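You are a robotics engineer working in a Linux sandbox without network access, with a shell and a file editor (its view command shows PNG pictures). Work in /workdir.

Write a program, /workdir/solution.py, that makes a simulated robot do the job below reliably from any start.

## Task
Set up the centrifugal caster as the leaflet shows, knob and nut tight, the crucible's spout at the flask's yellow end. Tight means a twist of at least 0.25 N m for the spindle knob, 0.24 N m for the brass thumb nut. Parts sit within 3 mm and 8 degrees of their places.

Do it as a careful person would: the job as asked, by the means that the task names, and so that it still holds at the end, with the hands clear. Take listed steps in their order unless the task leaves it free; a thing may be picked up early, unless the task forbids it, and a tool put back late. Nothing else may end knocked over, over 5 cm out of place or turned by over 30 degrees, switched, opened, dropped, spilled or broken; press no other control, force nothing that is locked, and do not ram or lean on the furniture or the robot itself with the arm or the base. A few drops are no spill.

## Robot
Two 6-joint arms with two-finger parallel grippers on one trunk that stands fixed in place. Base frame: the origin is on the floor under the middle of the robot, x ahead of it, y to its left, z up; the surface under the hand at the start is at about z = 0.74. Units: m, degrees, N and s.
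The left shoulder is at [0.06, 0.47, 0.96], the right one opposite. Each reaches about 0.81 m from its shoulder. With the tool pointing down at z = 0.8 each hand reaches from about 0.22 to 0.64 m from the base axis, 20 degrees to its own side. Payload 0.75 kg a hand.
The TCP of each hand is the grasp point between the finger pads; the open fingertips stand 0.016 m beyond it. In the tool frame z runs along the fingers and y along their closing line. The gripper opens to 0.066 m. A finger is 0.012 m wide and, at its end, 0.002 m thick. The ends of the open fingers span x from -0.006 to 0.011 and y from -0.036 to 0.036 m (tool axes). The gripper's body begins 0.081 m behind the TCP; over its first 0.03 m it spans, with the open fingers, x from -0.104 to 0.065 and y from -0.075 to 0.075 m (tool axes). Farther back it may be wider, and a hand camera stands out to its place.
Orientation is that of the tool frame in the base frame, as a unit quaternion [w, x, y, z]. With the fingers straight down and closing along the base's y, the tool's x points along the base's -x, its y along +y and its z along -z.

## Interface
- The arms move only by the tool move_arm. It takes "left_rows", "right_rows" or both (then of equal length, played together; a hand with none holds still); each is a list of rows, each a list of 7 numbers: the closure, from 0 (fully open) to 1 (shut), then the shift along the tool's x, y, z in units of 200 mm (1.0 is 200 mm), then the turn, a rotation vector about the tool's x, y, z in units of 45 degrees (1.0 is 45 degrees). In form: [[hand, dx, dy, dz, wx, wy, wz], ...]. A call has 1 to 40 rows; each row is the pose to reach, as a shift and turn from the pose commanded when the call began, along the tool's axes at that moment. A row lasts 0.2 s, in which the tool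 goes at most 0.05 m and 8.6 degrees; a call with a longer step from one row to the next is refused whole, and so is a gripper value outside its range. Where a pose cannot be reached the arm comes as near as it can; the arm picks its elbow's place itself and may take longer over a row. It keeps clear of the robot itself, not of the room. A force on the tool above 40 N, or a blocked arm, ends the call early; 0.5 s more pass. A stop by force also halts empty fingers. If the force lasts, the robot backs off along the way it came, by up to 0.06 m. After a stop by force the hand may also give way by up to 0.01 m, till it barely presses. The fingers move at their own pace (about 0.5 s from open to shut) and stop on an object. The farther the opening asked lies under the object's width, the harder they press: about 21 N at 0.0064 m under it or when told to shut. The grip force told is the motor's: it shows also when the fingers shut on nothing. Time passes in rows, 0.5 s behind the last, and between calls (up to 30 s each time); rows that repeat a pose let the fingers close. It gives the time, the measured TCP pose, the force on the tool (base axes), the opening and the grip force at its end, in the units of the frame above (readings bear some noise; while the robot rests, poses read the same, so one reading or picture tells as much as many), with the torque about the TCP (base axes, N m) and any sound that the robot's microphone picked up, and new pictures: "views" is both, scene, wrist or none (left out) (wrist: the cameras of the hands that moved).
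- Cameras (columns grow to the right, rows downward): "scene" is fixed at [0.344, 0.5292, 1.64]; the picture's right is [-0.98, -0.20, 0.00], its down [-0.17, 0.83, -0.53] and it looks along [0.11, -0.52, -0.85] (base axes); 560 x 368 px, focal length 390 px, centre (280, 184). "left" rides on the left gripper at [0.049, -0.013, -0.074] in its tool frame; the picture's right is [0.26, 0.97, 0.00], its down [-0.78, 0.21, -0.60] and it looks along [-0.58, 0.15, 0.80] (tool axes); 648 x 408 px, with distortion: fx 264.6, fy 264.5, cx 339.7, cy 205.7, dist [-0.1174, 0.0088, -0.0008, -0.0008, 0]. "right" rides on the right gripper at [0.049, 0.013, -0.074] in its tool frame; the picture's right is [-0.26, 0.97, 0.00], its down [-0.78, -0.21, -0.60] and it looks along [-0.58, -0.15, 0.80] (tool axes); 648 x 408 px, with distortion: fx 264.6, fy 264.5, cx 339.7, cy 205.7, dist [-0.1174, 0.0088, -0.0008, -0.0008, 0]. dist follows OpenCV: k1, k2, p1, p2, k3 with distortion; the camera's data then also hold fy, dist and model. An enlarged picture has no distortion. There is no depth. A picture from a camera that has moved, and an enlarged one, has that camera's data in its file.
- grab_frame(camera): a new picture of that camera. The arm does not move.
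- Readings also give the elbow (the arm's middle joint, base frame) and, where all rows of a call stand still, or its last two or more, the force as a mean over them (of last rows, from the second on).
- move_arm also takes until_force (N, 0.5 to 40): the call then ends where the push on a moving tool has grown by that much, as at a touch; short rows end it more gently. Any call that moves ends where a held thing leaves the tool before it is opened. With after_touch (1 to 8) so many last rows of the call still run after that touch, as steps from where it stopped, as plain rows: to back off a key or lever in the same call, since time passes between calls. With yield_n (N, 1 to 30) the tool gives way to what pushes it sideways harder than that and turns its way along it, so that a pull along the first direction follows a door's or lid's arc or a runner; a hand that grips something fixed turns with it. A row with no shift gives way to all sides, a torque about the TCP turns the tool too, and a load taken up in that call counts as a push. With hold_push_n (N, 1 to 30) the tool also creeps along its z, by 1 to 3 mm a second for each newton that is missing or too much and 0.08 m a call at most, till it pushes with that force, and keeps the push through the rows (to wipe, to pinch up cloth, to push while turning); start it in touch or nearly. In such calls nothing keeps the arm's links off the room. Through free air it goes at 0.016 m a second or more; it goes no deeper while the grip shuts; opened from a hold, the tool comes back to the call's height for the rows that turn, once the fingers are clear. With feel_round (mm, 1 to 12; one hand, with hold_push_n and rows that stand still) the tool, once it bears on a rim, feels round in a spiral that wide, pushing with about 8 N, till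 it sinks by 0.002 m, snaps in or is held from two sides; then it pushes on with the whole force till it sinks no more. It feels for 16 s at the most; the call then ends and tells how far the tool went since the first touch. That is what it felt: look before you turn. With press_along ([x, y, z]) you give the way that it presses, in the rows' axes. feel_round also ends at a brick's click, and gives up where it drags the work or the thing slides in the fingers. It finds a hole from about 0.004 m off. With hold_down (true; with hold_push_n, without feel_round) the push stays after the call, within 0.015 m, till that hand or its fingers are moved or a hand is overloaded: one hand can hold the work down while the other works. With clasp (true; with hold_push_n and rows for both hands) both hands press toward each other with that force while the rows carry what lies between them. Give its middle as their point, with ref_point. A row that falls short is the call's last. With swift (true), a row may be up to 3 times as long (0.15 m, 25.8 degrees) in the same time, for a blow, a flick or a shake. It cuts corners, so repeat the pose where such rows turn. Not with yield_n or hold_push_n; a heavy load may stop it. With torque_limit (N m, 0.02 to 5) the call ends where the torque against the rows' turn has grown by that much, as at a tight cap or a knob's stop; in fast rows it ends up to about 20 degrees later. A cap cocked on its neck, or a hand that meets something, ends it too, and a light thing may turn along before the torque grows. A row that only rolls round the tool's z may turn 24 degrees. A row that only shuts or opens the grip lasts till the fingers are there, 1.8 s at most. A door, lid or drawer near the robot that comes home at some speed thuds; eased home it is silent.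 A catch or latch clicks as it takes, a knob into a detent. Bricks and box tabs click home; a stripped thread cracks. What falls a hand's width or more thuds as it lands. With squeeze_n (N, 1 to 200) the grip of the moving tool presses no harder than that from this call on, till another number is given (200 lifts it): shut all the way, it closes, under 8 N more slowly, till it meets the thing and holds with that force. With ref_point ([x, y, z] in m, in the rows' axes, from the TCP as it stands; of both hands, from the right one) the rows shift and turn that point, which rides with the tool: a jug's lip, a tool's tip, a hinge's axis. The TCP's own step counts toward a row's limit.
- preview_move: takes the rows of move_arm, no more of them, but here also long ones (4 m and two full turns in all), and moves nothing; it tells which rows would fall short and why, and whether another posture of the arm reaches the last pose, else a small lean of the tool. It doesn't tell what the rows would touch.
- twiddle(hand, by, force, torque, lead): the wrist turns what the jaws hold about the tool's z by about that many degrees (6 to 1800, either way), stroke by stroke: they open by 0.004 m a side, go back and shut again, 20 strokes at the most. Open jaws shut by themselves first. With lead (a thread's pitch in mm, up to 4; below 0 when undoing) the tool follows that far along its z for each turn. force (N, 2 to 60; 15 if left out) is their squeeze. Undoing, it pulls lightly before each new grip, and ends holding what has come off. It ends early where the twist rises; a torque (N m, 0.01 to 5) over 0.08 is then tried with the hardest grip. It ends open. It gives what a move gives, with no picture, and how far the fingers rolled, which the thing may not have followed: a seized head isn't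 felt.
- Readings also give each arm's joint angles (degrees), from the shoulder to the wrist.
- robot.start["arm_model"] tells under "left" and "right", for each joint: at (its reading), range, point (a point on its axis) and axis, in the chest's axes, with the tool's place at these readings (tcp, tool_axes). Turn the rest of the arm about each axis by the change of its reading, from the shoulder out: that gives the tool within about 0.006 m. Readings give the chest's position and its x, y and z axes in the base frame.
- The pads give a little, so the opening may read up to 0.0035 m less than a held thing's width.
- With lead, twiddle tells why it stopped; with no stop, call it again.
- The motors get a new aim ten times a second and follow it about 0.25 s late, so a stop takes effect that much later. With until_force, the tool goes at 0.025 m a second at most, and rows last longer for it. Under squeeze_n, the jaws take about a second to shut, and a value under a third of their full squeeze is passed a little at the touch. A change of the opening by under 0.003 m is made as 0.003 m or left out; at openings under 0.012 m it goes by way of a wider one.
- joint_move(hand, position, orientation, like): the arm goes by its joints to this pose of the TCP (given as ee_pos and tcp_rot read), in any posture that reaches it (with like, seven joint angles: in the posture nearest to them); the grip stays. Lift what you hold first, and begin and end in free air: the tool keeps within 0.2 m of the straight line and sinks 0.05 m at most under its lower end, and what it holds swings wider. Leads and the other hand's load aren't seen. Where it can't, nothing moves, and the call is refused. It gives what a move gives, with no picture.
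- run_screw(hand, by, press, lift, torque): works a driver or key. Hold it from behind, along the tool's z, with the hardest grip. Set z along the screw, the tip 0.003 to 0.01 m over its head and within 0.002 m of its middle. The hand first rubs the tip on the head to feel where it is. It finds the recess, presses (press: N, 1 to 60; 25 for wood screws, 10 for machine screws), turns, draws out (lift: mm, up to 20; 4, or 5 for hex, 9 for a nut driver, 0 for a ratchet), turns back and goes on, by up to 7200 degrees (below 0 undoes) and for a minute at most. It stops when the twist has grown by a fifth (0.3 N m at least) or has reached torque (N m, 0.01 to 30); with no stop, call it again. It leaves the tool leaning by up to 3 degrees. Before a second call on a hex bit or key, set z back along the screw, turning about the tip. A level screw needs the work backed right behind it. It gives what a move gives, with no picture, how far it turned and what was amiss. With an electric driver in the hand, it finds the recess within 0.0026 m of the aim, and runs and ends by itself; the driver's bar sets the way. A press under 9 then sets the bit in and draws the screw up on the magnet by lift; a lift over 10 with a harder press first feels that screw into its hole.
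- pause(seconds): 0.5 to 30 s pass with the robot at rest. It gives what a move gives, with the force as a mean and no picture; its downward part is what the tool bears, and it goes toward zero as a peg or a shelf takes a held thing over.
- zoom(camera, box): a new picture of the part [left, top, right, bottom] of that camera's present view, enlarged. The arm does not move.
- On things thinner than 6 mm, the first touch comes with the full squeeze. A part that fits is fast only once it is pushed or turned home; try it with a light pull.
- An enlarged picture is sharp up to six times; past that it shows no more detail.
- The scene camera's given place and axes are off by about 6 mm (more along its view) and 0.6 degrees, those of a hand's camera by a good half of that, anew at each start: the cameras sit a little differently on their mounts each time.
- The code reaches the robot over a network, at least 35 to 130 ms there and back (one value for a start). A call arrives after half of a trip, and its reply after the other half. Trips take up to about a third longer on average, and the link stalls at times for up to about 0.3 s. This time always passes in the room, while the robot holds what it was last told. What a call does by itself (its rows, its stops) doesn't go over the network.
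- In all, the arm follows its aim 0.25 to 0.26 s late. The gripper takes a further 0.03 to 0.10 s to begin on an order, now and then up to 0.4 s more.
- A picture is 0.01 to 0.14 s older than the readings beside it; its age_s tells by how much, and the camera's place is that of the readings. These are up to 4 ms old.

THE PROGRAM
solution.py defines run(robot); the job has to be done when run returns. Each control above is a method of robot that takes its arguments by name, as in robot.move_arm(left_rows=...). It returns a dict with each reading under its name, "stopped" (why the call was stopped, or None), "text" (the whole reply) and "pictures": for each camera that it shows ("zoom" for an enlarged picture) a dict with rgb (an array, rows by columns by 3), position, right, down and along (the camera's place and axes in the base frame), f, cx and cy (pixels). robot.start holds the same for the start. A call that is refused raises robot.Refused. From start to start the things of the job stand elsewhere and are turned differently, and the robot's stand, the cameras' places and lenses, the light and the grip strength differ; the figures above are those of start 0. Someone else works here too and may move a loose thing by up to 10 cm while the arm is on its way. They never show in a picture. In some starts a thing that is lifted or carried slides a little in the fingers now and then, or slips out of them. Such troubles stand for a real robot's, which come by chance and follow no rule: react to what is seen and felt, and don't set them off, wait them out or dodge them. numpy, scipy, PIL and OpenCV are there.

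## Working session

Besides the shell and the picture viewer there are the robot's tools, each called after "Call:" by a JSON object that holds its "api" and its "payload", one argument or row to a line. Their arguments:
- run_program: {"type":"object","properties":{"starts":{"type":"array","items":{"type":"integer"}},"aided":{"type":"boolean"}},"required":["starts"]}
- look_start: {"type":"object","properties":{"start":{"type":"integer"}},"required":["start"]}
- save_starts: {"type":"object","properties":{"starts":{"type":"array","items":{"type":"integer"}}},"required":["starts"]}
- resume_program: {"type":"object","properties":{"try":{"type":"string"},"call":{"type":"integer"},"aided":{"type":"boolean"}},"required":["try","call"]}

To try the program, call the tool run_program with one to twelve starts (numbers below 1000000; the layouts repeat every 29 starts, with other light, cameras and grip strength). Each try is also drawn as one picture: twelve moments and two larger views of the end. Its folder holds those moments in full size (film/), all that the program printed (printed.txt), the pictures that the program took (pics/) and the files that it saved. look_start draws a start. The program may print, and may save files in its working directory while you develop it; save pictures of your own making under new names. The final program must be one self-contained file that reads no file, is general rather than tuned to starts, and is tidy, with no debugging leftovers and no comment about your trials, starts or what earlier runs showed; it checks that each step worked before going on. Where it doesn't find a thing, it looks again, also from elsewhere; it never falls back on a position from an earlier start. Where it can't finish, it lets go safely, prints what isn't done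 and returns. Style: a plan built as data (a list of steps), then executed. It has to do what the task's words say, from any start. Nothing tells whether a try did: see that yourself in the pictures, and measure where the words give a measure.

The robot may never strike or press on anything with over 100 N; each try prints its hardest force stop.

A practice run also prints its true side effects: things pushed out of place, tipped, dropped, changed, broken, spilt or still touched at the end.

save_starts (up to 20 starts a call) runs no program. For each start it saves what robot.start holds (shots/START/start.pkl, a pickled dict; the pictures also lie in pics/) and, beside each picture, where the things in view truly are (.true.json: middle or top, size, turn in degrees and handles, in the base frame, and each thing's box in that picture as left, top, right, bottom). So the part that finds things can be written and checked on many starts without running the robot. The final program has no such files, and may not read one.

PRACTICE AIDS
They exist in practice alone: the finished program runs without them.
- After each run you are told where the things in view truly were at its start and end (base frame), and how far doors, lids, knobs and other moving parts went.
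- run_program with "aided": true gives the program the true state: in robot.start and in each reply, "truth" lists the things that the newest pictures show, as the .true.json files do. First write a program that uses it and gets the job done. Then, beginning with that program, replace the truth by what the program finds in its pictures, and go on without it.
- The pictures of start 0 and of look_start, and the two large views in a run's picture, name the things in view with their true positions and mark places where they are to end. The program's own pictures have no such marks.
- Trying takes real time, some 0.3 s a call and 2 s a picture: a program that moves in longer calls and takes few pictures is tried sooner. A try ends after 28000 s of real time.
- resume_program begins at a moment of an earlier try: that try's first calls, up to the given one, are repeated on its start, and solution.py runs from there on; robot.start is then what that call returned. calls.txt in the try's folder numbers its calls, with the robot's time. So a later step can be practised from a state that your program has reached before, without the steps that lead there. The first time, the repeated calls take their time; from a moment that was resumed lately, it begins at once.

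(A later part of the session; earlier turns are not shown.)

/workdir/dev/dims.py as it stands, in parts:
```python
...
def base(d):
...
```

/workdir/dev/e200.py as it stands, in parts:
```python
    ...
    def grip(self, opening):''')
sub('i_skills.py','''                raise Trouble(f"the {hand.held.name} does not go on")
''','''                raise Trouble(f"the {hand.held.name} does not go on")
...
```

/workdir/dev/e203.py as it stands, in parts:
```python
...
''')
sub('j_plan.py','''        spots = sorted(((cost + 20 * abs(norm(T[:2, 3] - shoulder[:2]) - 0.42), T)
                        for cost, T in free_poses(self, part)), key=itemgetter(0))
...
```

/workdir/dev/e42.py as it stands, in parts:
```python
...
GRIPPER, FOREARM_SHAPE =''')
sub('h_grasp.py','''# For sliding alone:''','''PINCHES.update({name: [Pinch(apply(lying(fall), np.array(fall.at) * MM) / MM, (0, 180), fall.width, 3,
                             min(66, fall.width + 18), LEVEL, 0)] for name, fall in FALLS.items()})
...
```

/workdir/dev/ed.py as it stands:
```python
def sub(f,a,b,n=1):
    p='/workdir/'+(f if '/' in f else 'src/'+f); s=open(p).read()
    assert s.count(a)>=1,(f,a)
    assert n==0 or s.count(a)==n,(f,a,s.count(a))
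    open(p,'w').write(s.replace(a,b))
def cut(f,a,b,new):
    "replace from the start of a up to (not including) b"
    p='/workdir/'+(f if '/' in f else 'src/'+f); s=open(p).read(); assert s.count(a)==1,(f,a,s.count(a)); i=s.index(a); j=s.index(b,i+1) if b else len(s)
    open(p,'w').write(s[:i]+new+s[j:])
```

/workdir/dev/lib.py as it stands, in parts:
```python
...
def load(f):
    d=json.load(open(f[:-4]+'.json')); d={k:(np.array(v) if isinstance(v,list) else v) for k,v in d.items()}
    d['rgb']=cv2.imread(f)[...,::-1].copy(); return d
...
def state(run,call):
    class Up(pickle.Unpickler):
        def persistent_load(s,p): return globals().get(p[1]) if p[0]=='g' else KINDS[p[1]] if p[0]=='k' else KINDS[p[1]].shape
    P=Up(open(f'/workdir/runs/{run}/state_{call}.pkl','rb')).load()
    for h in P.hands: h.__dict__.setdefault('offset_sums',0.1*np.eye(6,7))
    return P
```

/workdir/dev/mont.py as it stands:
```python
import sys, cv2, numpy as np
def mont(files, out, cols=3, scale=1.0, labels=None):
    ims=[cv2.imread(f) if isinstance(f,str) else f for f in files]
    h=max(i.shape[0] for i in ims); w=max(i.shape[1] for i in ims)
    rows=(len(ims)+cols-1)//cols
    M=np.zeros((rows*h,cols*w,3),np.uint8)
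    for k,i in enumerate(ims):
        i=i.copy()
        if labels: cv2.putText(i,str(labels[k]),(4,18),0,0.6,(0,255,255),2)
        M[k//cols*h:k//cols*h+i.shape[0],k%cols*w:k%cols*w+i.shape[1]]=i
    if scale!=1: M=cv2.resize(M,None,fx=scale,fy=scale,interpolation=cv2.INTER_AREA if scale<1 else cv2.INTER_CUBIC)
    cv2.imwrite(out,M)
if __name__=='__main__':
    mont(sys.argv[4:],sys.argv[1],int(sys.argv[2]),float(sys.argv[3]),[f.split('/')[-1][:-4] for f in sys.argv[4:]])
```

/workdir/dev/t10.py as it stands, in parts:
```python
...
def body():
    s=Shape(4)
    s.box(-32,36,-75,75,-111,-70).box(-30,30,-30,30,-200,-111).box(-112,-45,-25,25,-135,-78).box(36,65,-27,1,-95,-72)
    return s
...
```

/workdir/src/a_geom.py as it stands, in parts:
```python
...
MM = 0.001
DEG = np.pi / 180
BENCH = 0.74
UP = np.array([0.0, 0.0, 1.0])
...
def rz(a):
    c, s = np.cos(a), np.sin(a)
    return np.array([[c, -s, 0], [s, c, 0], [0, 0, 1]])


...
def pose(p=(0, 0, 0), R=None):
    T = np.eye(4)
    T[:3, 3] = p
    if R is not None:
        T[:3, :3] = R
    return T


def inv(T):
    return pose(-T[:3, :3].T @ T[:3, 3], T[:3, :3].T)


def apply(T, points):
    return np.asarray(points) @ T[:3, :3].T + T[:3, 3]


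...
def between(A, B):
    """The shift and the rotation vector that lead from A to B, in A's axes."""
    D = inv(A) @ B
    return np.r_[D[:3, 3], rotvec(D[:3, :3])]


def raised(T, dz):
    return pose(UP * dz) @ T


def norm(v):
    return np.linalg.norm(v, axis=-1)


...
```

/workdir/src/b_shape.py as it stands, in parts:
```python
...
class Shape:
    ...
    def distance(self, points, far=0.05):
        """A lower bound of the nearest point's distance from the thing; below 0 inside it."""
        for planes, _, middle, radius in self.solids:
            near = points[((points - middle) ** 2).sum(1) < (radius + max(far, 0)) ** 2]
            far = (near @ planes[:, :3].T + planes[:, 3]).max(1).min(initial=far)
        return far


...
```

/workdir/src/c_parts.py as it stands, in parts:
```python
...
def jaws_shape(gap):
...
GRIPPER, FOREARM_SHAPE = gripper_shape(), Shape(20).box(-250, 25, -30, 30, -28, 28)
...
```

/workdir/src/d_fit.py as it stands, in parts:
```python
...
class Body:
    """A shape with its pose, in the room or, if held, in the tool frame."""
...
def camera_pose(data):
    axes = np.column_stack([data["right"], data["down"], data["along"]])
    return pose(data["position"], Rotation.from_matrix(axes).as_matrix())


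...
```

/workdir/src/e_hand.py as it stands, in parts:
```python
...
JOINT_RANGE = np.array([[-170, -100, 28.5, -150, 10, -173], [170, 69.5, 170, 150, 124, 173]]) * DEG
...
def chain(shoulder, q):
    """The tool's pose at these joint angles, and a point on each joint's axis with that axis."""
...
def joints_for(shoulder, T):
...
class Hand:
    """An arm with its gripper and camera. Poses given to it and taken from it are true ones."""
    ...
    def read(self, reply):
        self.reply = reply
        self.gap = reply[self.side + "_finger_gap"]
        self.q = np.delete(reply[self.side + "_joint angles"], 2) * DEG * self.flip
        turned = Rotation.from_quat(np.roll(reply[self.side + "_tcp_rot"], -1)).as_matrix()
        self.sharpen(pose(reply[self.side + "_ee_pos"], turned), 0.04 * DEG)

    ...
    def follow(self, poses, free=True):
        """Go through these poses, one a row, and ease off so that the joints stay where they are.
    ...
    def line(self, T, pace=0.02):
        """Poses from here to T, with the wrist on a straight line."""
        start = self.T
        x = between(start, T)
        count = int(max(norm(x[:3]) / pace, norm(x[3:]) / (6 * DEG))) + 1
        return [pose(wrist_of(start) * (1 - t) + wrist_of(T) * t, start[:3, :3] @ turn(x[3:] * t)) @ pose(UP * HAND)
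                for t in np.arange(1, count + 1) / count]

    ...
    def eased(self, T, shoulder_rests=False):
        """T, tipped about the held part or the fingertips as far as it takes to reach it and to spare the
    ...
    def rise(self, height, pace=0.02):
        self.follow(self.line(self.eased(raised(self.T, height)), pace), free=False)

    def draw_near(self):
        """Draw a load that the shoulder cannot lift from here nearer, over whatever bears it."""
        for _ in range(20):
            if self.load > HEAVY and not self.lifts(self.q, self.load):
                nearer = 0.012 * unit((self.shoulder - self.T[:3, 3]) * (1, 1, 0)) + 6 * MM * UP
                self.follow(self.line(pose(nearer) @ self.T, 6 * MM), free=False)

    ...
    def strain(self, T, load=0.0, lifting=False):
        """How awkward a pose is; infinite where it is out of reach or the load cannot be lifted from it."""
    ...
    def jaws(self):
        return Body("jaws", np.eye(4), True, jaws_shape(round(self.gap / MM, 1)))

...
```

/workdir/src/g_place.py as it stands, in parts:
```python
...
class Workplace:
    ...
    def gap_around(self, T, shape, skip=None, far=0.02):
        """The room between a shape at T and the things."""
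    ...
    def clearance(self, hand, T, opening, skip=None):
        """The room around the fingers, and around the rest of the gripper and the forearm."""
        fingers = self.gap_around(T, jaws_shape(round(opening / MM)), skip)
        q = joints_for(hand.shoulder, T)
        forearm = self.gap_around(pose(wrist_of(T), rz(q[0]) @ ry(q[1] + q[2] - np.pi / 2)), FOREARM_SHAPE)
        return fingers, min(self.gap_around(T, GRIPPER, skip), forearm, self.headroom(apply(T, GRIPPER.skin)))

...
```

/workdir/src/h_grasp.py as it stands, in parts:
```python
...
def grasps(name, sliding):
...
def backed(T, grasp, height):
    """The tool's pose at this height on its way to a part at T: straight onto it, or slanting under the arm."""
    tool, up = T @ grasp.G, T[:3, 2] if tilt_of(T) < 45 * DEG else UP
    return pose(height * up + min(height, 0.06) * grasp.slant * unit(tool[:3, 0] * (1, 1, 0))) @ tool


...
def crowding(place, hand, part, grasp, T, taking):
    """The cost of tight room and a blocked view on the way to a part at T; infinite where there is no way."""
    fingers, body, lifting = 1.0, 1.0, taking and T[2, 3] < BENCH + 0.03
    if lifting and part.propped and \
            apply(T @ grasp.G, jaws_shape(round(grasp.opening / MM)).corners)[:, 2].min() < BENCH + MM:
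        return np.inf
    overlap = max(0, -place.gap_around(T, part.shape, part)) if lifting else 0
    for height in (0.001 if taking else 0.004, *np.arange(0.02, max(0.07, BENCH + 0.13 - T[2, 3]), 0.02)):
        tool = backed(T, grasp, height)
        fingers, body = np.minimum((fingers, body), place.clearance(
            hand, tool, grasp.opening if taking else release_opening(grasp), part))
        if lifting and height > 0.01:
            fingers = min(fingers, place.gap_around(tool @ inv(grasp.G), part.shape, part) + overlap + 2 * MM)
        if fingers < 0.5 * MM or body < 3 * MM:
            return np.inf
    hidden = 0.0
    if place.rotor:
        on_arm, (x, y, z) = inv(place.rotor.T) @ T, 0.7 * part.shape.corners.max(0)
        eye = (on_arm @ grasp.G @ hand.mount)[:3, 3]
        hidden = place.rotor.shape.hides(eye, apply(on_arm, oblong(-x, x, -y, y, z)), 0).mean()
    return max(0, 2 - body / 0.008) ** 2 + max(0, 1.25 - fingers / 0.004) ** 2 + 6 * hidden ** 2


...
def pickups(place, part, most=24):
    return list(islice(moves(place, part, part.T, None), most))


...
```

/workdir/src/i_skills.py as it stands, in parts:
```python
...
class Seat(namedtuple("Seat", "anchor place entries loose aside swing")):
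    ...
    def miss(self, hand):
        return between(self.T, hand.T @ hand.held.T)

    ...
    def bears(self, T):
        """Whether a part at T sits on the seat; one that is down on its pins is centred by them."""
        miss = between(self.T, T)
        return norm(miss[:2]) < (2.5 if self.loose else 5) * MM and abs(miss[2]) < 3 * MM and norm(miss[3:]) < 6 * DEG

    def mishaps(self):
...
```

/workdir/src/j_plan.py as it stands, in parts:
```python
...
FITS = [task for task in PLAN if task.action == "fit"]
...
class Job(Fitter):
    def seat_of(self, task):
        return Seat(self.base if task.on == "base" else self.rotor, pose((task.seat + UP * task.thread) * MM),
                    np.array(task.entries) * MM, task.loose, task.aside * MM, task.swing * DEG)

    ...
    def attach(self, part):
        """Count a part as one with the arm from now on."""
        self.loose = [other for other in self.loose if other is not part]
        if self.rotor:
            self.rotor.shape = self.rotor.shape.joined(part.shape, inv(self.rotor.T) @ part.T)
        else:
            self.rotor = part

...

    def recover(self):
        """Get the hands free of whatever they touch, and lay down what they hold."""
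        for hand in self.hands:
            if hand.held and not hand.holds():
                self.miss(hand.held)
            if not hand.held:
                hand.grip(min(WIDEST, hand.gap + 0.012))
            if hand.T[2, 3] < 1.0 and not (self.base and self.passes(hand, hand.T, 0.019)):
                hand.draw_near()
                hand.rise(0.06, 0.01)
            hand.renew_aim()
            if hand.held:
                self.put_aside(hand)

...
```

View /tmp/m.png

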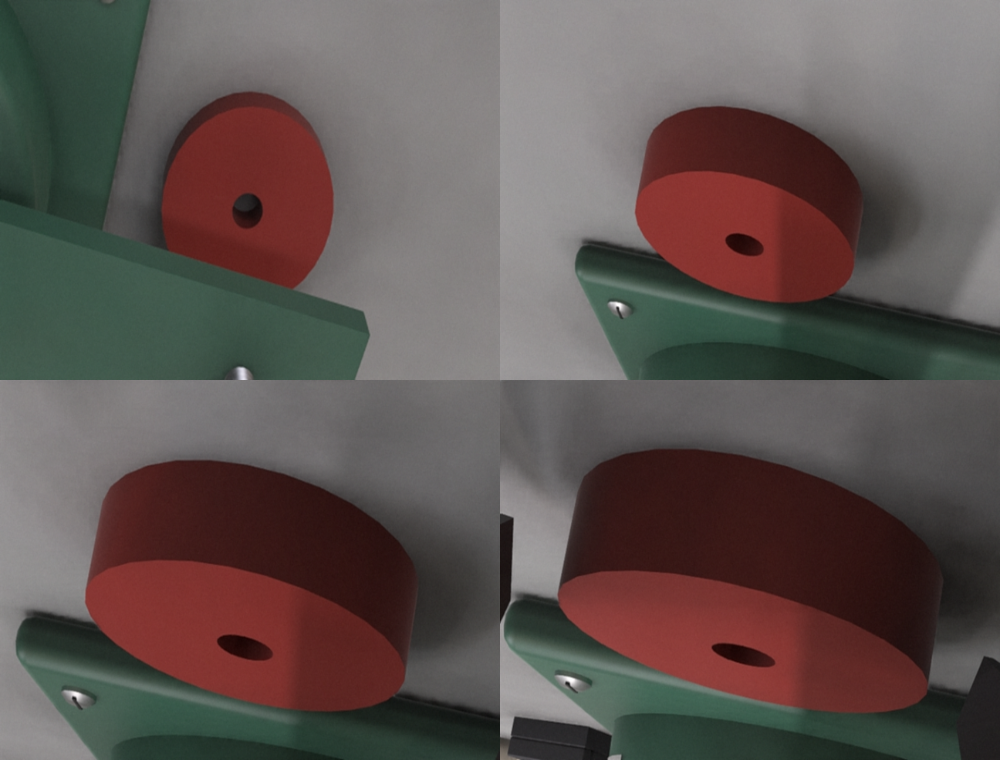

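```bash
cd /workdir/dev; sed -n 20,45p lib.py; grep -n "def passes" -A10 ../src/g_place.py; grep -n "def strain" -A16 ../src/e_hand.py; nproc; cat > t110.py <<'EOF'
from lib import *
P=state('052_start87',80); h=P.hands[0]
for g in P.hands: g.held=None; g.load=0
d=np.array([0.505,0.155,0])-P.base.T[:3,3]*(1,1,0)
P.base.T=pose(d)@P.base.T; P.leaflet.T=pose(d)@P.leaflet.T; P.loose=[]; P.rotor=None; P.rest=None
for t in FITS[:3]: P.attach(Body(t.part,P.seat_of(t).T))
w=Body('large weight',pose((0.469,0.269,BENCH))); P.loose=[w,Body('large weight',pose((0.636,0.412,BENCH))),Body('nut',pose((0.28,0.4,BENCH)))]
t=time.time(); m=pickups(P,w,4)[0]; print(time.time()-t,m.cost,m.grasp.slant,m.grasp.opening,(w.T@m.grasp.G@h.mount)[:3,3])
pickle.dump((m.grasp._asdict()),open('/tmp/g.pkl','wb'))
for z in np.arange(0,0.061,0.005):
    T=backed(w.T,m.grasp,z); q=joints_for(h.shoulder,T); true,pts,ax=chain(h.shoulder,q)
    J=np.c_[np.cross(ax,true[:3,3]-pts),ax].T
    print(round(z*1000),np.array(P.clearance(h,T,0.052,w))*1000,round(1000*P.gap_around(T@inv(m.grasp.G),w.shape,w)),(q/DEG).round(),np.linalg.svd(J)[1][-1].round(4), np.array(P.clearance(h,raised(w.T@m.grasp.G,z),0.052,w))*1000)
print(JOINT_RANGE/DEG)
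EOF
timeout 50 python3 t110.py
```

```text
    L=pickle.load(open(f'/workdir/runs/{run}/log.pkl','rb')); fs=sorted(glob.glob(f'/workdir/runs/{run}/pics/*_zoom.png'),key=lambda f:int(f.split('/')[-1].split('_')[0])); k=0; last=L[0][2]
    for n,a,r in L:
        if 'left_ee_pos' in r: last=r
        if n=='zoom': r['file']=fs[k]; r['last']=last; k+=1
    return L
def rpose(r,h): return pose(r[h+'_ee_pos'],Rotation.from_quat(r[h+'_tcp_rot'],scalar_first=True).as_matrix())
def plot(series,title='',w=520,h=380,xl=None,yl=None,line=False):
    im=np.full((h,w,3),255,np.uint8); X=np.concatenate([np.ravel(s[0]) for s in series]);Y=np.concatenate([np.ravel(s[1]) for s in series])
    xl=xl or (X.min(),X.max()+1e-9); yl=yl or (Y.min(),Y.max()+1e-9)
    f=lambda x,y:(int(40+(x-xl[0])/(xl[1]-xl[0])*(w-50)),int(h-20-(y-yl[0])/(yl[1]-yl[0])*(h-40)))
    def ticks(a,b):
        s=10**np.floor(np.log10((b-a)/4)); s*=max(k for k in (1,2,5) if k*s<=(b-a)/4*1.001); return np.arange(np.ceil(a/s),np.floor(b/s)+1)*s
    for x in ticks(*xl): cv2.line(im,f(x,yl[0]),f(x,yl[1]),(220,220,220)); cv2.putText(im,'%g'%round(x,6),(f(x,0)[0]-10,h-5),0,0.4,(0,0,0))
    for y in ticks(*yl): cv2.line(im,f(xl[0],y),f(xl[1],y),(220,220,220)); cv2.putText(im,'%g'%round(y,6),(2,f(0,y)[1]+4),0,0.4,(0,0,0))
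    cols=[(200,0,0),(0,0,220),(0,150,0),(0,150,220),(180,0,180),(150,150,0),(0,0,0),(120,120,120)]
    for k,(x,y) in enumerate(series):
        P=[f(a,b) for a,b in zip(x,y)]
        for p in P: cv2.circle(im,p,2,cols[k%8],-1)
        if line and P: cv2.polylines(im,[np.array(P)],False,cols[k%8])
    cv2.putText(im,title,(45,14),0,0.5,(0,0,0)); return im
def runlog(run):
    L=pickle.load(open(f'/workdir/runs/{run}/log.pkl','rb')); last=L[0][2]
    fs=sorted([f for f in glob.glob(f'/workdir/runs/{run}/pics/*.png') if not os.path.basename(f).startswith('000_')],key=lambda f:int(f.split('/')[-1].split('_')[0])); k=0
    for c in last['pictures']: last['pictures'][c]['rgb']=np.zeros((408,648,3),np.uint8)
    for n,a,r in L:
        if 'left_ee_pos' in r: last=r
75:    def passes(self, hand, T, room):
76-        jaws = jaws_shape(round(hand.gap / MM))
77-        if min(*self.clearance(hand, T, hand.gap), self.headroom(apply(T, jaws.corners))) < room \
78-                or hand.trunk_room(hand.readings_for(T)) < 4 * MM:
79-            return False
80-        if not hand.held:
81-            return True
82-        skin = apply(T @ hand.held.T, hand.held.shape.skin)
83-        return min(self.gap_around(T @ hand.held.T, hand.held.shape), self.headroom(skin),
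84-                   np.maximum(skin[:, 0] - TRUNK_FRONT, skin[:, 2] - TRUNK_TOP).min() + 0.01) >= room
85-
325:    def strain(self, T, load=0.0, lifting=False):
326-        """How awkward a pose is; infinite where it is out of reach or the load cannot be lifted from it."""
327-        if norm(wrist_of(T) - self.shoulder) > 0.63:
328-            return np.inf
329-        q = self.readings_for(T)
330-        if (q < JOINT_RANGE[0] + 3 * DEG).any() or (q > JOINT_RANGE[1] - np.array([3, 1, 3, 3, 3, 3]) * DEG).any():
331-            return np.inf
332-        room, effort = self.trunk_room(q), self.effort(q, load)
333-        if room < 4 * MM or lifting and effort > 0.965:
334-            return np.inf
335-        q = q / DEG
336-        nearness = np.maximum(0, [q[1] - 66.5, (60 - q[2]) / 18, abs(q[3]) / 70, (40 - q[4]) / 20, abs(q[5]) / 130,
337-                                  2 - room / 0.008])
338-        return nearness @ nearness + (25 if lifting else 8) * max(0, effort - 0.88)
339-
340-    def trunk_room(self, q):
341-        x, _, z = apply(self.read_pose(q), OUTERMOST).T
2
5.683954954147339 4.331230005620029 0.6 0.066 [0.4129 0.3427 0.7761]
0 [-0.6074 10.9457] 8 [ -12.   36.  122. -110.   36.  151.] 0.1105 [-0.6074 10.9457]
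5 [-0.8564 15.3113] 11 [ -11.   35.  122. -109.   36.  150.] 0.1099 [-2.1888 15.3113]
10 [-0.9423 20.    ] 13 [ -11.   34.  123. -108.   36.  149.] 0.1093 [-2.5291 20.    ]
15 [-0.6512 20.    ] 16 [ -10.   32.  124. -107.   36.  148.] 0.1088 [-3.8403 20.    ]
20 [-0.36 20.  ] 20 [ -10.   31.  124. -106.   36.  148.] 0.1083 [-5.5486 20.    ]
25 [-0.0689 20.    ] 20 [ -10.   30.  125. -105.   36.  147.] 0.1078 [-5.8821 20.    ]
30 [ 0.2223 20.    ] 20 [  -9.   29.  125. -103.   36.  146.] 0.1074 [-6.2157 20.    ]
35 [ 0.5135 20.    ] 15 [  -9.   28.  126. -102.   36.  145.] 0.107 [-5.8543 20.    ]
40 [ 0.8046 20.    ] 10 [  -8.   27.  126. -101.   36.  144.] 0.1067 [-6.0823 20.    ]
45 [ 1.0958 20.    ] 5 [  -8.   26.  127. -100.   36.  143.] 0.1065 [-6.4096 20.    ]
50 [ 3.1936 20.    ] 5 [ -8.  25. 127. -99.  37. 142.] 0.1063 [-5.0214 20.    ]
55 [ 4.2763 20.    ] 6 [ -7.  24. 128. -97.  37. 141.] 0.1063 [-5.7764 20.    ]
60 [ 6.1936 20.    ] 8 [ -7.  23. 128. -96.  37. 139.] 0.1063 [-5.6783 20.    ]
[[-170.  -100.    28.5 -150.    10.  -173. ]
 [ 170.    69.5  170.   150.   124.   173. ]]
```

```bash
cd /workdir/dev; python3 -c "
import glob,cv2,numpy as np
fs=sorted(glob.glob('/workdir/runs/053_start139/pics/*.png'),key=lambda f:int(f.split('/')[-1].split('_')[0]))[-4:]
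ims=[cv2.resize(cv2.imread(f),(500,380)) for f in fs]
cv2.imwrite('/tmp/m2.png',np.vstack([np.hstack(ims[:2]),np.hstack(ims[2:])]))
"; tail -14 ../runs/053_start139/calls.txt
```

```text
833 1328.8 s zoom
834 1331.1 s move_arm
835 1331.2 s zoom
836 1333.5 s move_arm
837 1333.6 s zoom
838 1334.8 s move_arm
839 1336.8 s move_arm
840 1336.9 s zoom
841 1337.1 s zoom
842 1338.1 s move_arm
843 1339.1 s move_arm
844 1341.5 s move_arm
845 1343.4 s move_arm
846 1349.1 s move_arm
```

View /tmp/m2.png

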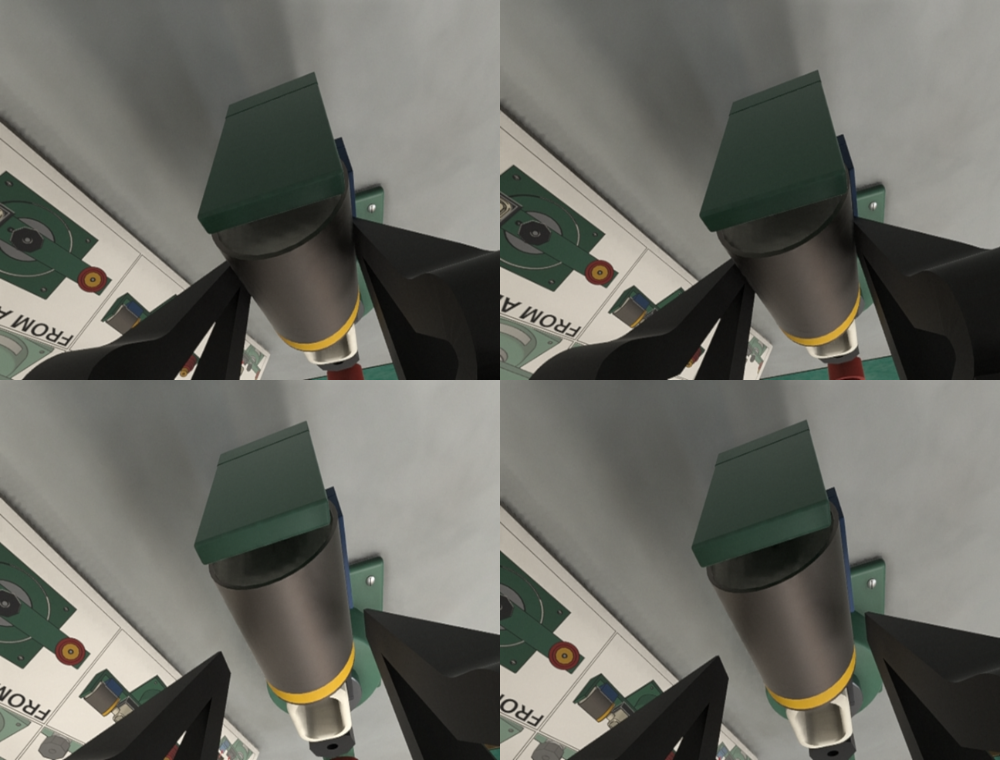

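```bash
cd /workdir/dev; grep -n "def state" -A14 lib.py; ls ../runs/050_start130 | head; grep -v "^$" ../runs/050_start130/printed.txt | tail -22 | cut -c1-220; cat full.py | head -60
```

```text
56:def state(run,call):
57-    class Up(pickle.Unpickler):
58-        def persistent_load(s,p): return globals().get(p[1]) if p[0]=='g' else KINDS[p[1]] if p[0]=='k' else KINDS[p[1]].shape
59-    P=Up(open(f'/workdir/runs/{run}/state_{call}.pkl','rb')).load()
60-    for h in P.hands: h.__dict__.setdefault('offset_sums',0.1*np.eye(6,7))
61-    return P
calls.txt
film
film.png
log.pkl
log.txt
pics
printed.txt
solution.py
state_119.pkl
state_145.pkl
[77] fit arm: the arm is not where it was
steps 17/17 calls 865 pics 223 t=1389 real 1799 cpu 80
@_wrap(Fitter,'inspect')
def _(old,P,h,part,seat,*a):
    old(P,h,part,seat,*a); m=between(seat.T,part.T); print(f'  INSPECT {part.name} miss {f1(m[:3],1e3)}{f1(m[3:],1/DEG)} sup {part.support:.2f} true {R.tr(part.name)}')
@_wrap(Fitter,'swing')
def _(old,P,h,part,g,a,b):
    t=old(P,h,part,g,a,b); print(f'  {R.n} swing {(b-a)/DEG:.0f} M {t} gap {h.gap*1e3:.1f}'); return t
@_wrap(Fitter,'grab')
def _(old,P,part,m):
    G=m.grasp.G; s=f"TAKE {part.name} {m.hand.side[0]} cost {m.cost:.1f} w{m.grasp.width*1e3:.0f} lean {np.arcsin(-G[2,0])/DEG:.0f} cant {np.arcsin(G[2,1])/DEG:.0f} slant {m.grasp.slant} at {f1(part.T[:3,3],1e3)} to {f1(m.goal[:3,3],1e3)}"
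    print(s); return old(P,part,m)
@_wrap(Job,'recover')
def _(old,P):
    keep(P,'RECOVER'); return old(P)
for _n in ('locate','find','make_room_for','fit','square','tighten'):
    @_wrap(Job,_n)
    def _(old,P,task):
        try: return old(P,task)
        except (Trouble,R.Refused) as e:
            print(f'[{R.n}] {task.action} {task.part}: {str(e)[:90]}',file=R.out); R.troubles+=1
            if R.troubles>MAXTROUBLE: raise RuntimeError('too many troubles')
            raise
MAXTROUBLE=14; RESUME=None; LAST=99
def main(R):
    R.troubles=0; t0=time.time()
    if RESUME: P=restore(*RESUME[:2])
    else: P=Job(R); P.k=0
    if RESUME and len(RESUME)>2: P.recover()
    while P.k<min(LAST,len(PLAN)):
        task=PLAN[P.k]
        if not P.carry_out(task): break
        P.k+=1; keep(P,f'DONE {task.action} {task.part}')
    P.withdraw(); print(f'steps {P.k}/{len(PLAN)} calls {R.n} pics {R.npic} t={R.time:.0f} real {time.time()-t0:.0f} cpu {time.process_time():.0f}',file=R.out)
```

```bash
cd /workdir/runs; for r in 04[3-9]_start* 050_start*; do [ -f $r/log.txt ] && grep -h "INSPECT \(flask\|crucible\|cradle\|carriage\)" $r/log.txt | sed "s/^ *INSPECT/${r#*start}/" | grep "flask\|crucible" | cut -c1-130; done | tail -70
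```

```text
115 crucible miss (1.1 0.4 -0.2)(-0.2 -0.3 -0.1) sup 0.77 true [[0.506, 0.078, 0.84] y-90.0 t0 z[0.822, 0.858]]
115 flask miss (1.2 0.0 -0.1)(-1.0 0.4 -0.4) sup 0.90 true [[0.507, 0.012, 0.848] y-180.0 t90 z[0.819, 0.876]]
117 crucible miss (-0.4 0.6 -0.5)(-0.0 0.1 -0.2) sup 0.86 true [[0.506, -0.171, 0.84] y-90.0 t0 z[0.822, 0.858]]
117 flask miss (-0.2 0.3 0.7)(-0.5 -0.9 1.0) sup 0.91 true [[0.507, -0.237, 0.848] y-179.0 t90 z[0.823, 0.873]]
118 crucible miss (-0.1 0.5 0.6)(0.3 -0.1 0.0) sup 0.86 true [[0.507, -0.07, 0.84] y-89.0 t0 z[0.822, 0.858]]
118 flask miss (-0.1 -0.5 0.9)(-0.2 -0.3 1.8) sup 0.92 true [[0.506, -0.137, 0.848] y-178.0 t90 z[0.82, 0.875]]
119 crucible miss (0.2 6.4 4.8)(15.2 -0.3 0.8) sup 0.70 true [[0.559, -0.071, 0.844] y-87.0 t13 z[0.822, 0.866]]
119 crucible miss (-0.0 0.9 0.4)(-0.0 -0.4 -0.1) sup 0.90 true [[0.558, -0.072, 0.84] y-88.0 t0 z[0.822, 0.858]]
119 flask miss (-1.2 1.1 2.8)(1.0 -0.8 -0.8) sup 0.98 true [[0.56, -0.136, 0.848] y-179.0 t90 z[0.822, 0.874]]
120 crucible miss (-0.3 0.4 -1.1)(-0.2 0.3 0.0) sup 0.92 true [[0.456, -0.071, 0.84] y-90.0 t0 z[0.822, 0.858]]
120 flask miss (0.2 0.3 -0.3)(-0.4 0.3 -0.1) sup 0.81 true [[0.457, -0.137, 0.848] y-180.0 t90 z[0.822, 0.874]]
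121 crucible miss (0.5 1.4 -0.3)(-0.8 -0.3 -0.1) sup 0.89 true [[0.457, -0.071, 0.84] y-90.0 t0 z[0.822, 0.858]]
121 flask miss (-0.0 -0.3 1.0)(-0.0 0.0 0.3) sup 0.74 true [[0.455, -0.137, 0.848] y-179.0 t90 z[0.822, 0.874]]
122 crucible miss (0.8 0.3 0.1)(0.0 0.1 0.1) sup 0.87 true [[0.456, -0.022, 0.84] y-90.0 t0 z[0.822, 0.858]]
122 flask miss (-0.2 0.2 1.1)(-0.2 -0.0 -0.3) sup 0.75 true [[0.456, -0.086, 0.848] y180.0 t90 z[0.822, 0.874]]
113 crucible miss (-0.8 0.2 -0.4)(0.3 0.2 0.2) sup 0.82 true [[0.555, -0.021, 0.84] y-90.0 t0 z[0.822, 0.858]]
113 flask miss (1.2 0.6 -0.0)(0.3 0.5 -1.4) sup 0.89 true [[0.556, -0.088, 0.848] y179.0 t90 z[0.821, 0.875]]
123 crucible miss (-0.7 -1.0 0.5)(-0.2 0.1 -0.2) sup 0.73 true [[0.504, 0.031, 0.84] y-90.0 t0 z[0.822, 0.858]]
123 flask miss (0.4 0.5 0.4)(0.8 0.2 -0.3) sup 0.78 true [[0.505, -0.036, 0.848] y180.0 t90 z[0.819, 0.876]]
124 crucible miss (-0.4 0.5 -0.1)(2.1 0.1 2.4) sup 0.61 true [[0.505, -0.021, 0.84] y-88.0 t0 z[0.822, 0.858]]
124 flask miss (-0.7 0.0 0.6)(-0.5 0.4 -0.2) sup 0.84 true [[0.506, -0.087, 0.848] y180.0 t90 z[0.821, 0.874]]
128 crucible miss (0.8 -0.5 -0.2)(0.3 0.1 -0.1) sup 0.83 true [[0.503, -0.022, 0.84] y-91.0 t0 z[0.822, 0.858]]
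128 flask miss (0.0 0.0 -0.2)(-0.7 0.3 0.2) sup 0.85 true [[0.505, -0.087, 0.848] y-180.0 t90 z[0.82, 0.876]]
129 crucible miss (-1.1 0.7 0.6)(0.2 -0.4 0.0) sup 0.81 true [[0.507, -0.021, 0.84] y-90.0 t0 z[0.822, 0.858]]
129 flask miss (1.2 -0.2 1.7)(-0.3 -0.6 -0.9) sup 0.63 true [[0.507, -0.086, 0.848] y-180.0 t90 z[0.822, 0.874]]
130 crucible miss (0.2 -0.1 -0.3)(0.2 0.2 -0.1) sup 0.88 true [[0.505, -0.121, 0.84] y-90.0 t0 z[0.822, 0.858]]
130 flask miss (0.2 0.3 -0.0)(-0.0 0.8 -0.5) sup 0.66 true [[0.506, -0.187, 0.848] y179.0 t90 z[0.822, 0.874]]
131 crucible miss (-0.4 0.5 -0.1)(0.1 0.1 -0.1) sup 0.89 true [[0.506, -0.12, 0.84] y-90.0 t0 z[0.822, 0.858]]
131 flask miss (0.1 0.7 0.8)(-0.1 -0.5 0.6) sup 0.93 true [[0.506, -0.187, 0.848] y-179.0 t90 z[0.821, 0.874]]
132 crucible miss (-0.5 -0.7 -0.2)(0.4 0.6 -0.0) sup 0.81 true [[0.455, -0.17, 0.84] y-90.0 t0 z[0.822, 0.858]]
132 flask miss (-1.0 0.5 0.6)(0.1 -0.2 0.1) sup 0.90 true [[0.456, -0.236, 0.848] y-180.0 t90 z[0.822, 0.874]]
133 crucible miss (-0.5 1.1 -0.2)(1.3 0.1 2.2) sup 0.75 true [[0.556, -0.02, 0.84] y-88.0 t0 z[0.822, 0.858]]
133 flask miss (0.1 0.4 -0.1)(-0.3 0.5 -0.1) sup 0.90 true [[0.556, -0.087, 0.848] y-180.0 t90 z[0.819, 0.876]]
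134 crucible miss (-1.0 -0.2 -1.0)(-0.8 0.3 -0.1) sup 0.91 true [[0.455, -0.071, 0.84] y-90.0 t0 z[0.822, 0.858]]
134 flask miss (-0.0 -0.0 0.3)(0.2 0.2 -0.6) sup 0.78 true [[0.455, -0.137, 0.848] y-180.0 t90 z[0.822, 0.874]]
135 crucible miss (-0.3 1.0 -0.3)(2.3 0.2 3.6) sup 0.67 true [[0.605, -0.07, 0.84] y-88.0 t0 z[0.822, 0.858]]
135 flask miss (0.5 0.6 0.2)(0.2 0.4 -0.9) sup 0.77 true [[0.605, -0.136, 0.848] y179.0 t90 z[0.821, 0.874]]
```

```bash
cd /workdir/dev; cat > /tmp/e2.py <<'EOF'
from ed import *
sub('h_grasp.py',"""        if lifting and height > 0.01:
""","""        if lifting and place.rotor:
            fingers = min(fingers, place.gap_around(tool, jaws_shape(round(grasp.width / MM)), part))
        if lifting and height > 0.01:
""")
sub('j_plan.py',"""                hand.draw_near()
                hand.rise(0.06, 0.01)
""","""                hand.draw_near()
                hand.follow(hand.line(hand.eased(self.way_out(hand)), 0.01), free=False)
""")
sub('j_plan.py',"""    def recover(self):
""",'''    def way_out(self, hand):
        """Where a hand rises to: straight up, or slanting where the caster's arm is over it."""
        def room(shift):
            poses = [inv(self.rotor.T) @ pose(shift * share) @ hand.T for share in np.linspace(0.25, 1, 6)]
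            return min(self.rotor.shape.distance(apply(T, skin), 0.008) for T in poses)

        def allowed(shift):
            T = pose(shift) @ hand.T
            return hand.strain(T) < np.inf and min(self.clearance(hand, T, hand.gap)) > 2 * MM

        skin = np.vstack([GRIPPER.skin] + [apply(body.T, body.shape.skin) for body in (hand.jaws(), hand.held) if body])
        shifts = [0.06 * UP]
        if self.rotor and hand.T[2, 3] < self.rotor.T[2, 3] - 0.005 and room(shifts[0]) < 2 * MM:
            slanting = product((0.6, 1.4), np.arange(12) * np.pi / 6)
            shifts += filter(allowed, (0.06 * (UP + slant * rz(way)[:, 0]) for slant, way in slanting))
            shifts.sort(key=room, reverse=True)
        return pose(shifts[0]) @ hand.T

    def recover(self):
''')
EOF
PYTHONPATH=. python3 /tmp/e2.py; grep -n "def jaws" -A5 ../src/e_hand.py; grep -n "def distance" -A14 ../src/b_shape.py; cat > t111.py <<'EOF'
from lib import *
P=state('052_start87',80); h=P.hands[0]
for g in P.hands: g.held=None; g.load=0
d=np.array([0.505,0.155,0])-P.base.T[:3,3]*(1,1,0)
P.base.T=pose(d)@P.base.T; P.leaflet.T=pose(d)@P.leaflet.T; P.loose=[]; P.rotor=None; P.rest=None
for t in FITS[:3]: P.attach(Body(t.part,P.seat_of(t).T))
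w=Body('large weight',pose((0.469,0.269,BENCH))); P.loose=[w,Body('large weight',pose((0.636,0.412,BENCH))),Body('nut',pose((0.28,0.4,BENCH)))]
t=time.time(); ms=pickups(P,w,4); print(time.time()-t,[(round(m.cost,1),m.grasp.slant,m.grasp.opening) for m in ms])
m=ms[0]; print((w.T@m.grasp.G@h.mount)[:3,3])
for z in np.arange(0,0.061,0.01):
    T=backed(w.T,m.grasp,z)
    print(round(z*1000),np.array(P.clearance(h,T,0.052,w))*1000,np.array(P.clearance(h,T,0.066,w))*1000,round(1000*P.gap_around(T@inv(m.grasp.G),w.shape,w)))
T0=backed(w.T,m.grasp,0.01); print(type(Hand.T) if hasattr(Hand,'T') else None, type(Hand.gap) if hasattr(Hand,'gap') else None)
Hand.T=property(lambda s:T0); Hand.gap=property(lambda s:0.052)
w.T=inv(m.grasp.G); w.held=True; h.held=w
t=time.time(); o=P.way_out(h); print(time.time()-t,(o-T0)[:3,3])
for s in np.linspace(0,1,5):
    T=pose((o-T0)[:3,3]*s)@T0; print(np.array(P.clearance(h,T,0.052))*1000,round(1000*P.gap_around(T@w.T,w.shape)))
EOF
timeout 60 python3 t111.py
```

```text
356:    def jaws(self):
357-        return Body("jaws", np.eye(4), True, jaws_shape(round(self.gap / MM, 1)))
358-
359-    def picture(self, points=None, margin=0.0):
360-        """A picture of the whole view, or enlarged so that it holds these points of the tool frame."""
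361-        if points is None:
112:    def distance(self, points, far=0.05):
113-        """A lower bound of the nearest point's distance from the thing; below 0 inside it."""
114-        for planes, _, middle, radius in self.solids:
115-            near = points[((points - middle) ** 2).sum(1) < (radius + max(far, 0)) ** 2]
116-            far = (near @ planes[:, :3].T + planes[:, 3]).max(1).min(initial=far)
117-        return far
118-
119-
120-def circle(r, z, x=0.0, y=0.0, sides=32):
121-    a = np.arange(sides) * 2 * np.pi / sides
122-    return np.c_[x + r * np.cos(a), y + r * np.sin(a), np.full(sides, z)]
123-
124-
125-def oblong(x0, x1, y0, y1, z, r=0.0):
126-    """A rectangle, with its corners rounded by r."""
5.7366626262664795 [(np.float64(4.5), 0.6, 0.066), (np.float64(4.7), 0.6, 0.066)]
[0.3973 0.3241 0.7825]
0 [ 3.2083 14.5752] [ 3.2083 14.5752] 8
10 [ 4.0643 20.    ] [ 2.8339 20.    ] 13
20 [ 5.4577 20.    ] [ 3.7284 20.    ] 17
30 [ 5.3675 20.    ] [ 5.9908 20.    ] 20
40 [ 8.2445 20.    ] [ 5.7125 20.    ] 10
50 [10.0807 20.    ] [ 7.9909 20.    ] 11
60 [13.4516 20.    ] [12.2335 20.    ] 15
<class 'property'> None
0.05641436576843262 [-0.042   0.0727  0.06  ]
[ 4.0643 20.    ] 13
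[11.6351 20.    ] 20
[20. 20.] 15
[20. 20.] 20
[20. 20.] 20
```

```bash
cd /workdir/dev; cat > /tmp/e3.py <<'EOF'
from ed import *
sub('i_skills.py',"""        return norm(miss[:2]) < (2.5 if self.loose else 5) * MM and abs(miss[2]) < 3 * MM and norm(miss[3:]) < 6 * DEG
""","""        near = norm(miss[:3]) < 2.4 * MM if self.loose else norm(miss[:2]) < 5 * MM and abs(miss[2]) < 3 * MM
        return near and norm(miss[3:]) < 6 * DEG
""")
EOF
PYTHONPATH=. python3 /tmp/e3.py; cat > t112.py <<'EOF'
from lib import *
P=state('052_start87',80); h=P.hands[0]
for g in P.hands: g.held=None; g.load=0
d=np.array([0.505,0.155,0])-P.base.T[:3,3]*(1,1,0)
P.base.T=pose(d)@P.base.T; P.leaflet.T=pose(d)@P.leaflet.T; P.loose=[]; P.rotor=None; P.rest=None
for t in FITS[:3]: P.attach(Body(t.part,P.seat_of(t).T))
w=Body('large weight',pose((0.469,0.269,BENCH))); P.loose=[w]
C=camera_pose(load('/workdir/runs/053_start144/pics/364_zoom.png'))
c=[(norm(between(C,backed(w.T@pose(R=rz(a*DEG)),g._replace(slant=1.4),0.004)@h.mount)[3:])/DEG,a,k) for a in range(0,360,3) for k,g in enumerate(grasps(w.name,False))]
for e,a,k in sorted(c)[:3]:
    g=grasps(w.name,False)[k]._replace(slant=1.4); W=w.T@pose(R=rz(a*DEG)); print(e,a,np.arcsin(-g.G[2,0])/DEG,(backed(W,g,0.004)@h.mount)[:3,3],C[:3,3],crowding(P,h,w,g,W,True))
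    for z in np.arange(0,0.041,0.008):
        T=backed(W,g,z); q=joints_for(h.shoulder,T); true,pts,ax=chain(h.shoulder,q); J=np.c_[np.cross(ax,true[:3,3]-pts),ax].T
        print('  ',round(z*1000),np.array(P.clearance(h,T,0.052,w))*1000,np.array(P.clearance(h,T,0.066,w))*1000,round(1000*P.gap_around(T@inv(g.G),w.shape,w)),(q/DEG).round(),np.linalg.svd(J)[1][-1].round(3))
EOF
timeout 60 python3 t112.py; grep -n "def jaws_shape" -B3 -A22 ../src/*.py | cut -d- -f3- | cut -c1-140;  grep -n "^GRIPPER" -A8 ../src/*.py | cut -c1-160
```

```text
1.318532027518628 261 48.0 [0.4726 0.3671 0.7801] [0.4959 0.377  0.7787] inf
   0 [-11.7966   1.3784] [-11.7966   1.3784] 8 [ -7.  45.  98. -60.  59. 135.] 0.154
   8 [-10.8071  12.0683] [-10.9157  12.0683] 19 [ -5.  44.  98. -58.  60. 135.] 0.156
   16 [-4.3702 20.    ] [-4.0524 20.    ] 20 [ -4.  43.  98. -57.  62. 134.] 0.157
   24 [-0.5189 20.    ] [-1.2017 20.    ] 20 [ -2.  42.  98. -56.  63. 134.] 0.158
   32 [ 4.7042 20.    ] [ 3.9992 20.    ] 18 [ -1.  41.  98. -55.  65. 133.] 0.159
   40 [ 9.9836 20.    ] [ 9.7249 20.    ] 10 [  1.  40.  97. -53.  66. 133.] 0.159
3.0980302531851494 258 48.0 [0.4778 0.3668 0.7801] [0.4959 0.377  0.7787] inf
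   0 [-11.544   -0.5086] [-11.468   -0.5086] 8 [ -7.  46.  96. -57.  61. 135.] 0.153
   8 [-12.8651  10.7435] [-9.6024 10.7435] 19 [ -5.  45.  96. -56.  63. 135.] 0.154
   16 [-4.8953 20.    ] [-5.5958 20.    ] 20 [ -4.  44.  96. -55.  64. 134.] 0.155
   24 [-2.5068 20.    ] [-3.232 20.   ] 20 [ -2.  43.  95. -54.  65. 134.] 0.156
   32 [ 3.4437 20.    ] [ 2.8648 20.    ] 18 [ -1.  42.  95. -52.  67. 133.] 0.156
   40 [ 8.7764 20.    ] [ 7.7176 20.    ] 10 [  0.  41.  94. -51.  69. 133.] 0.156
3.446517670040374 264 48.0 [0.4675 0.3671 0.7801] [0.4959 0.377  0.7787] inf
   0 [-10.4906   3.3557] [-10.4906   3.3557] 8 [ -6.  44. 100. -62.  57. 135.] 0.155
   8 [-8.4599 13.4112] [-8.9384 13.4112] 19 [ -5.  43. 100. -61.  58. 135.] 0.157
   16 [-4.3262 20.    ] [-5.0964 20.    ] 20 [ -3.  42. 101. -60.  59. 135.] 0.158
   24 [ 1.7852 20.    ] [ 0.9341 20.    ] 20 [ -2.  41. 101. -58.  61. 134.] 0.16
   32 [ 6.7016 20.    ] [ 5.9699 20.    ] 18 [ -1.  39. 101. -57.  62. 134.] 0.161
   40 [11.4629 20.    ] [10.7312 20.    ] 10 [  1.  38. 100. -55.  64. 133.] 0.162


@lru_cache(None)
../src/c_parts.py:79:def jaws_shape(gap):
    s = Shape()
    for a in (-1, 1):
        def at(x, y, z):
            return x, a * (gap / 2 + y), z

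        s.loft([[at(x0, y0, z), at(x1, y0, z), at(x1, y1, z), at(x0, y1, z)] for x0, x1, y0, y1, z in
                ((-1.3, 8.7, 0, 1.4, 14.9), (-19, 17.9, 4.9, 23.7, -34))])
        for x in (-9.1, 8.4):
            s.line(at(2, 1.75, -2.4), at(x, 4.9, -34), (0, -a, 0), (0, -a, 0))
        s.loft([[at(x0, 5, z), at(x1, 5, z), at(x2, 10, z), at(x2, y, z), at(x0, y, z)] for x0, x1, x2, y, z in
                ((-19, 18, 19, 24, -34), (-22, 22, 28, 40, -46), (-26, 25, 33, 40, -66))], drawn=False)
    return s


def gripper_shape():
    s = Shape(10).box(-28, 28, -75, 75, -111, -68).box(-30, 30, -30, 30, -200, -111)
    return s.box(-120, -28, -25, 25, -135, -78).box(28, 65, -27, 27, -100, -72)


# tint: log brightness, red over green and green over blue, against the bench.
# patch: middle, length and width of what has that tint, in mm. symmetry: like positions in a turn.
Kind = namedtuple("Kind", "shape tint patch symmetry mass")
../src/c_parts.py:155:GRIPPER, FOREARM_SHAPE = gripper_shape(), Shape(20).box(-250, 25, -30, 30, -28, 28)
../src/c_parts.py-156-FLASK_REST = Shape(8).box(-35, 35, -36, 36, 0, 12)
../src/c_parts.py-157-LEAFLET = Shape(15).loft([[(-4, y, 0), (195, y, 0), (165, y, 275), (134, y, 275)] for y in (-222, 222)])
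../src/c_parts.py-158-
../src/c_parts.py-159-
```

```bash
cd /workdir/dev; cat > t113.py <<'EOF'
exec(open('t112.py').read().split('C=camera')[0])
for a in range(225,290,15):
  for g in grasps(w.name,False)[-2:]:
    g=g._replace(slant=1.4); W=w.T@pose(R=rz(a*DEG))
    print(a,round(np.arcsin(-g.G[2,0])/DEG),(backed(W,g,0.004)@h.mount)[:3,3],crowding(P,h,w,g,W,True),[[round(P.clearance(h,backed(W,g,z),o,w)[0]*1000) for z in np.arange(0.001,0.045,0.005)] for o in (0.066,0.052)])
EOF
timeout 40 python3 t113.py
```

```text
225 44 [0.5281 0.3447 0.7865] inf [[-9, -7, -5, -5, -2, 0, 2, 4, 6], [-12, -10, -5, -6, -5, -4, -1, 1, 2]]
225 48 [0.5296 0.3462 0.7801] inf [[-8, -5, -4, -3, 0, 0, 3, 5, 6], [-11, -10, -5, -6, -4, -3, -1, 1, 3]]
240 44 [0.5065 0.3574 0.7865] inf [[-8, -6, -5, -5, -4, -3, 0, 1, 2], [-12, -11, -8, -6, -6, -6, -5, -4, -3]]
240 48 [0.5076 0.3593 0.7801] inf [[-7, -5, -4, -4, -3, -2, 0, 1, 2], [-11, -11, -6, -6, -6, -5, -5, -3, -2]]
255 44 [0.4823 0.3641 0.7865] inf [[-11, -9, -7, -7, -7, -5, -1, 2, 6], [-13, -14, -13, -10, -7, -4, -1, 4, 8]]
255 48 [0.4829 0.3662 0.7801] inf [[-9, -9, -7, -6, -8, -4, -1, 3, 7], [-13, -14, -12, -6, -7, -3, 1, 4, 8]]
270 44 [0.4573 0.3643 0.7865] inf [[-14, -9, -5, -3, 1, 5, 8, 11, 15], [-14, -9, -5, -3, 1, 5, 8, 11, 15]]
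270 48 [0.4573 0.3664 0.7801] inf [[-11, -8, -3, -1, 2, 5, 9, 11, 15], [-11, -8, -3, -1, 2, 5, 9, 11, 15]]
285 44 [0.433  0.358  0.7865] inf [[-6, -2, 1, 4, 7, 10, 14, 16, 20], [-7, -4, -1, 3, 5, 10, 12, 14, 20]]
285 48 [0.4324 0.3601 0.7801] inf [[-3, 0, 3, 6, 9, 11, 14, 16, 20], [-4, -1, 1, 4, 7, 11, 13, 15, 20]]
```

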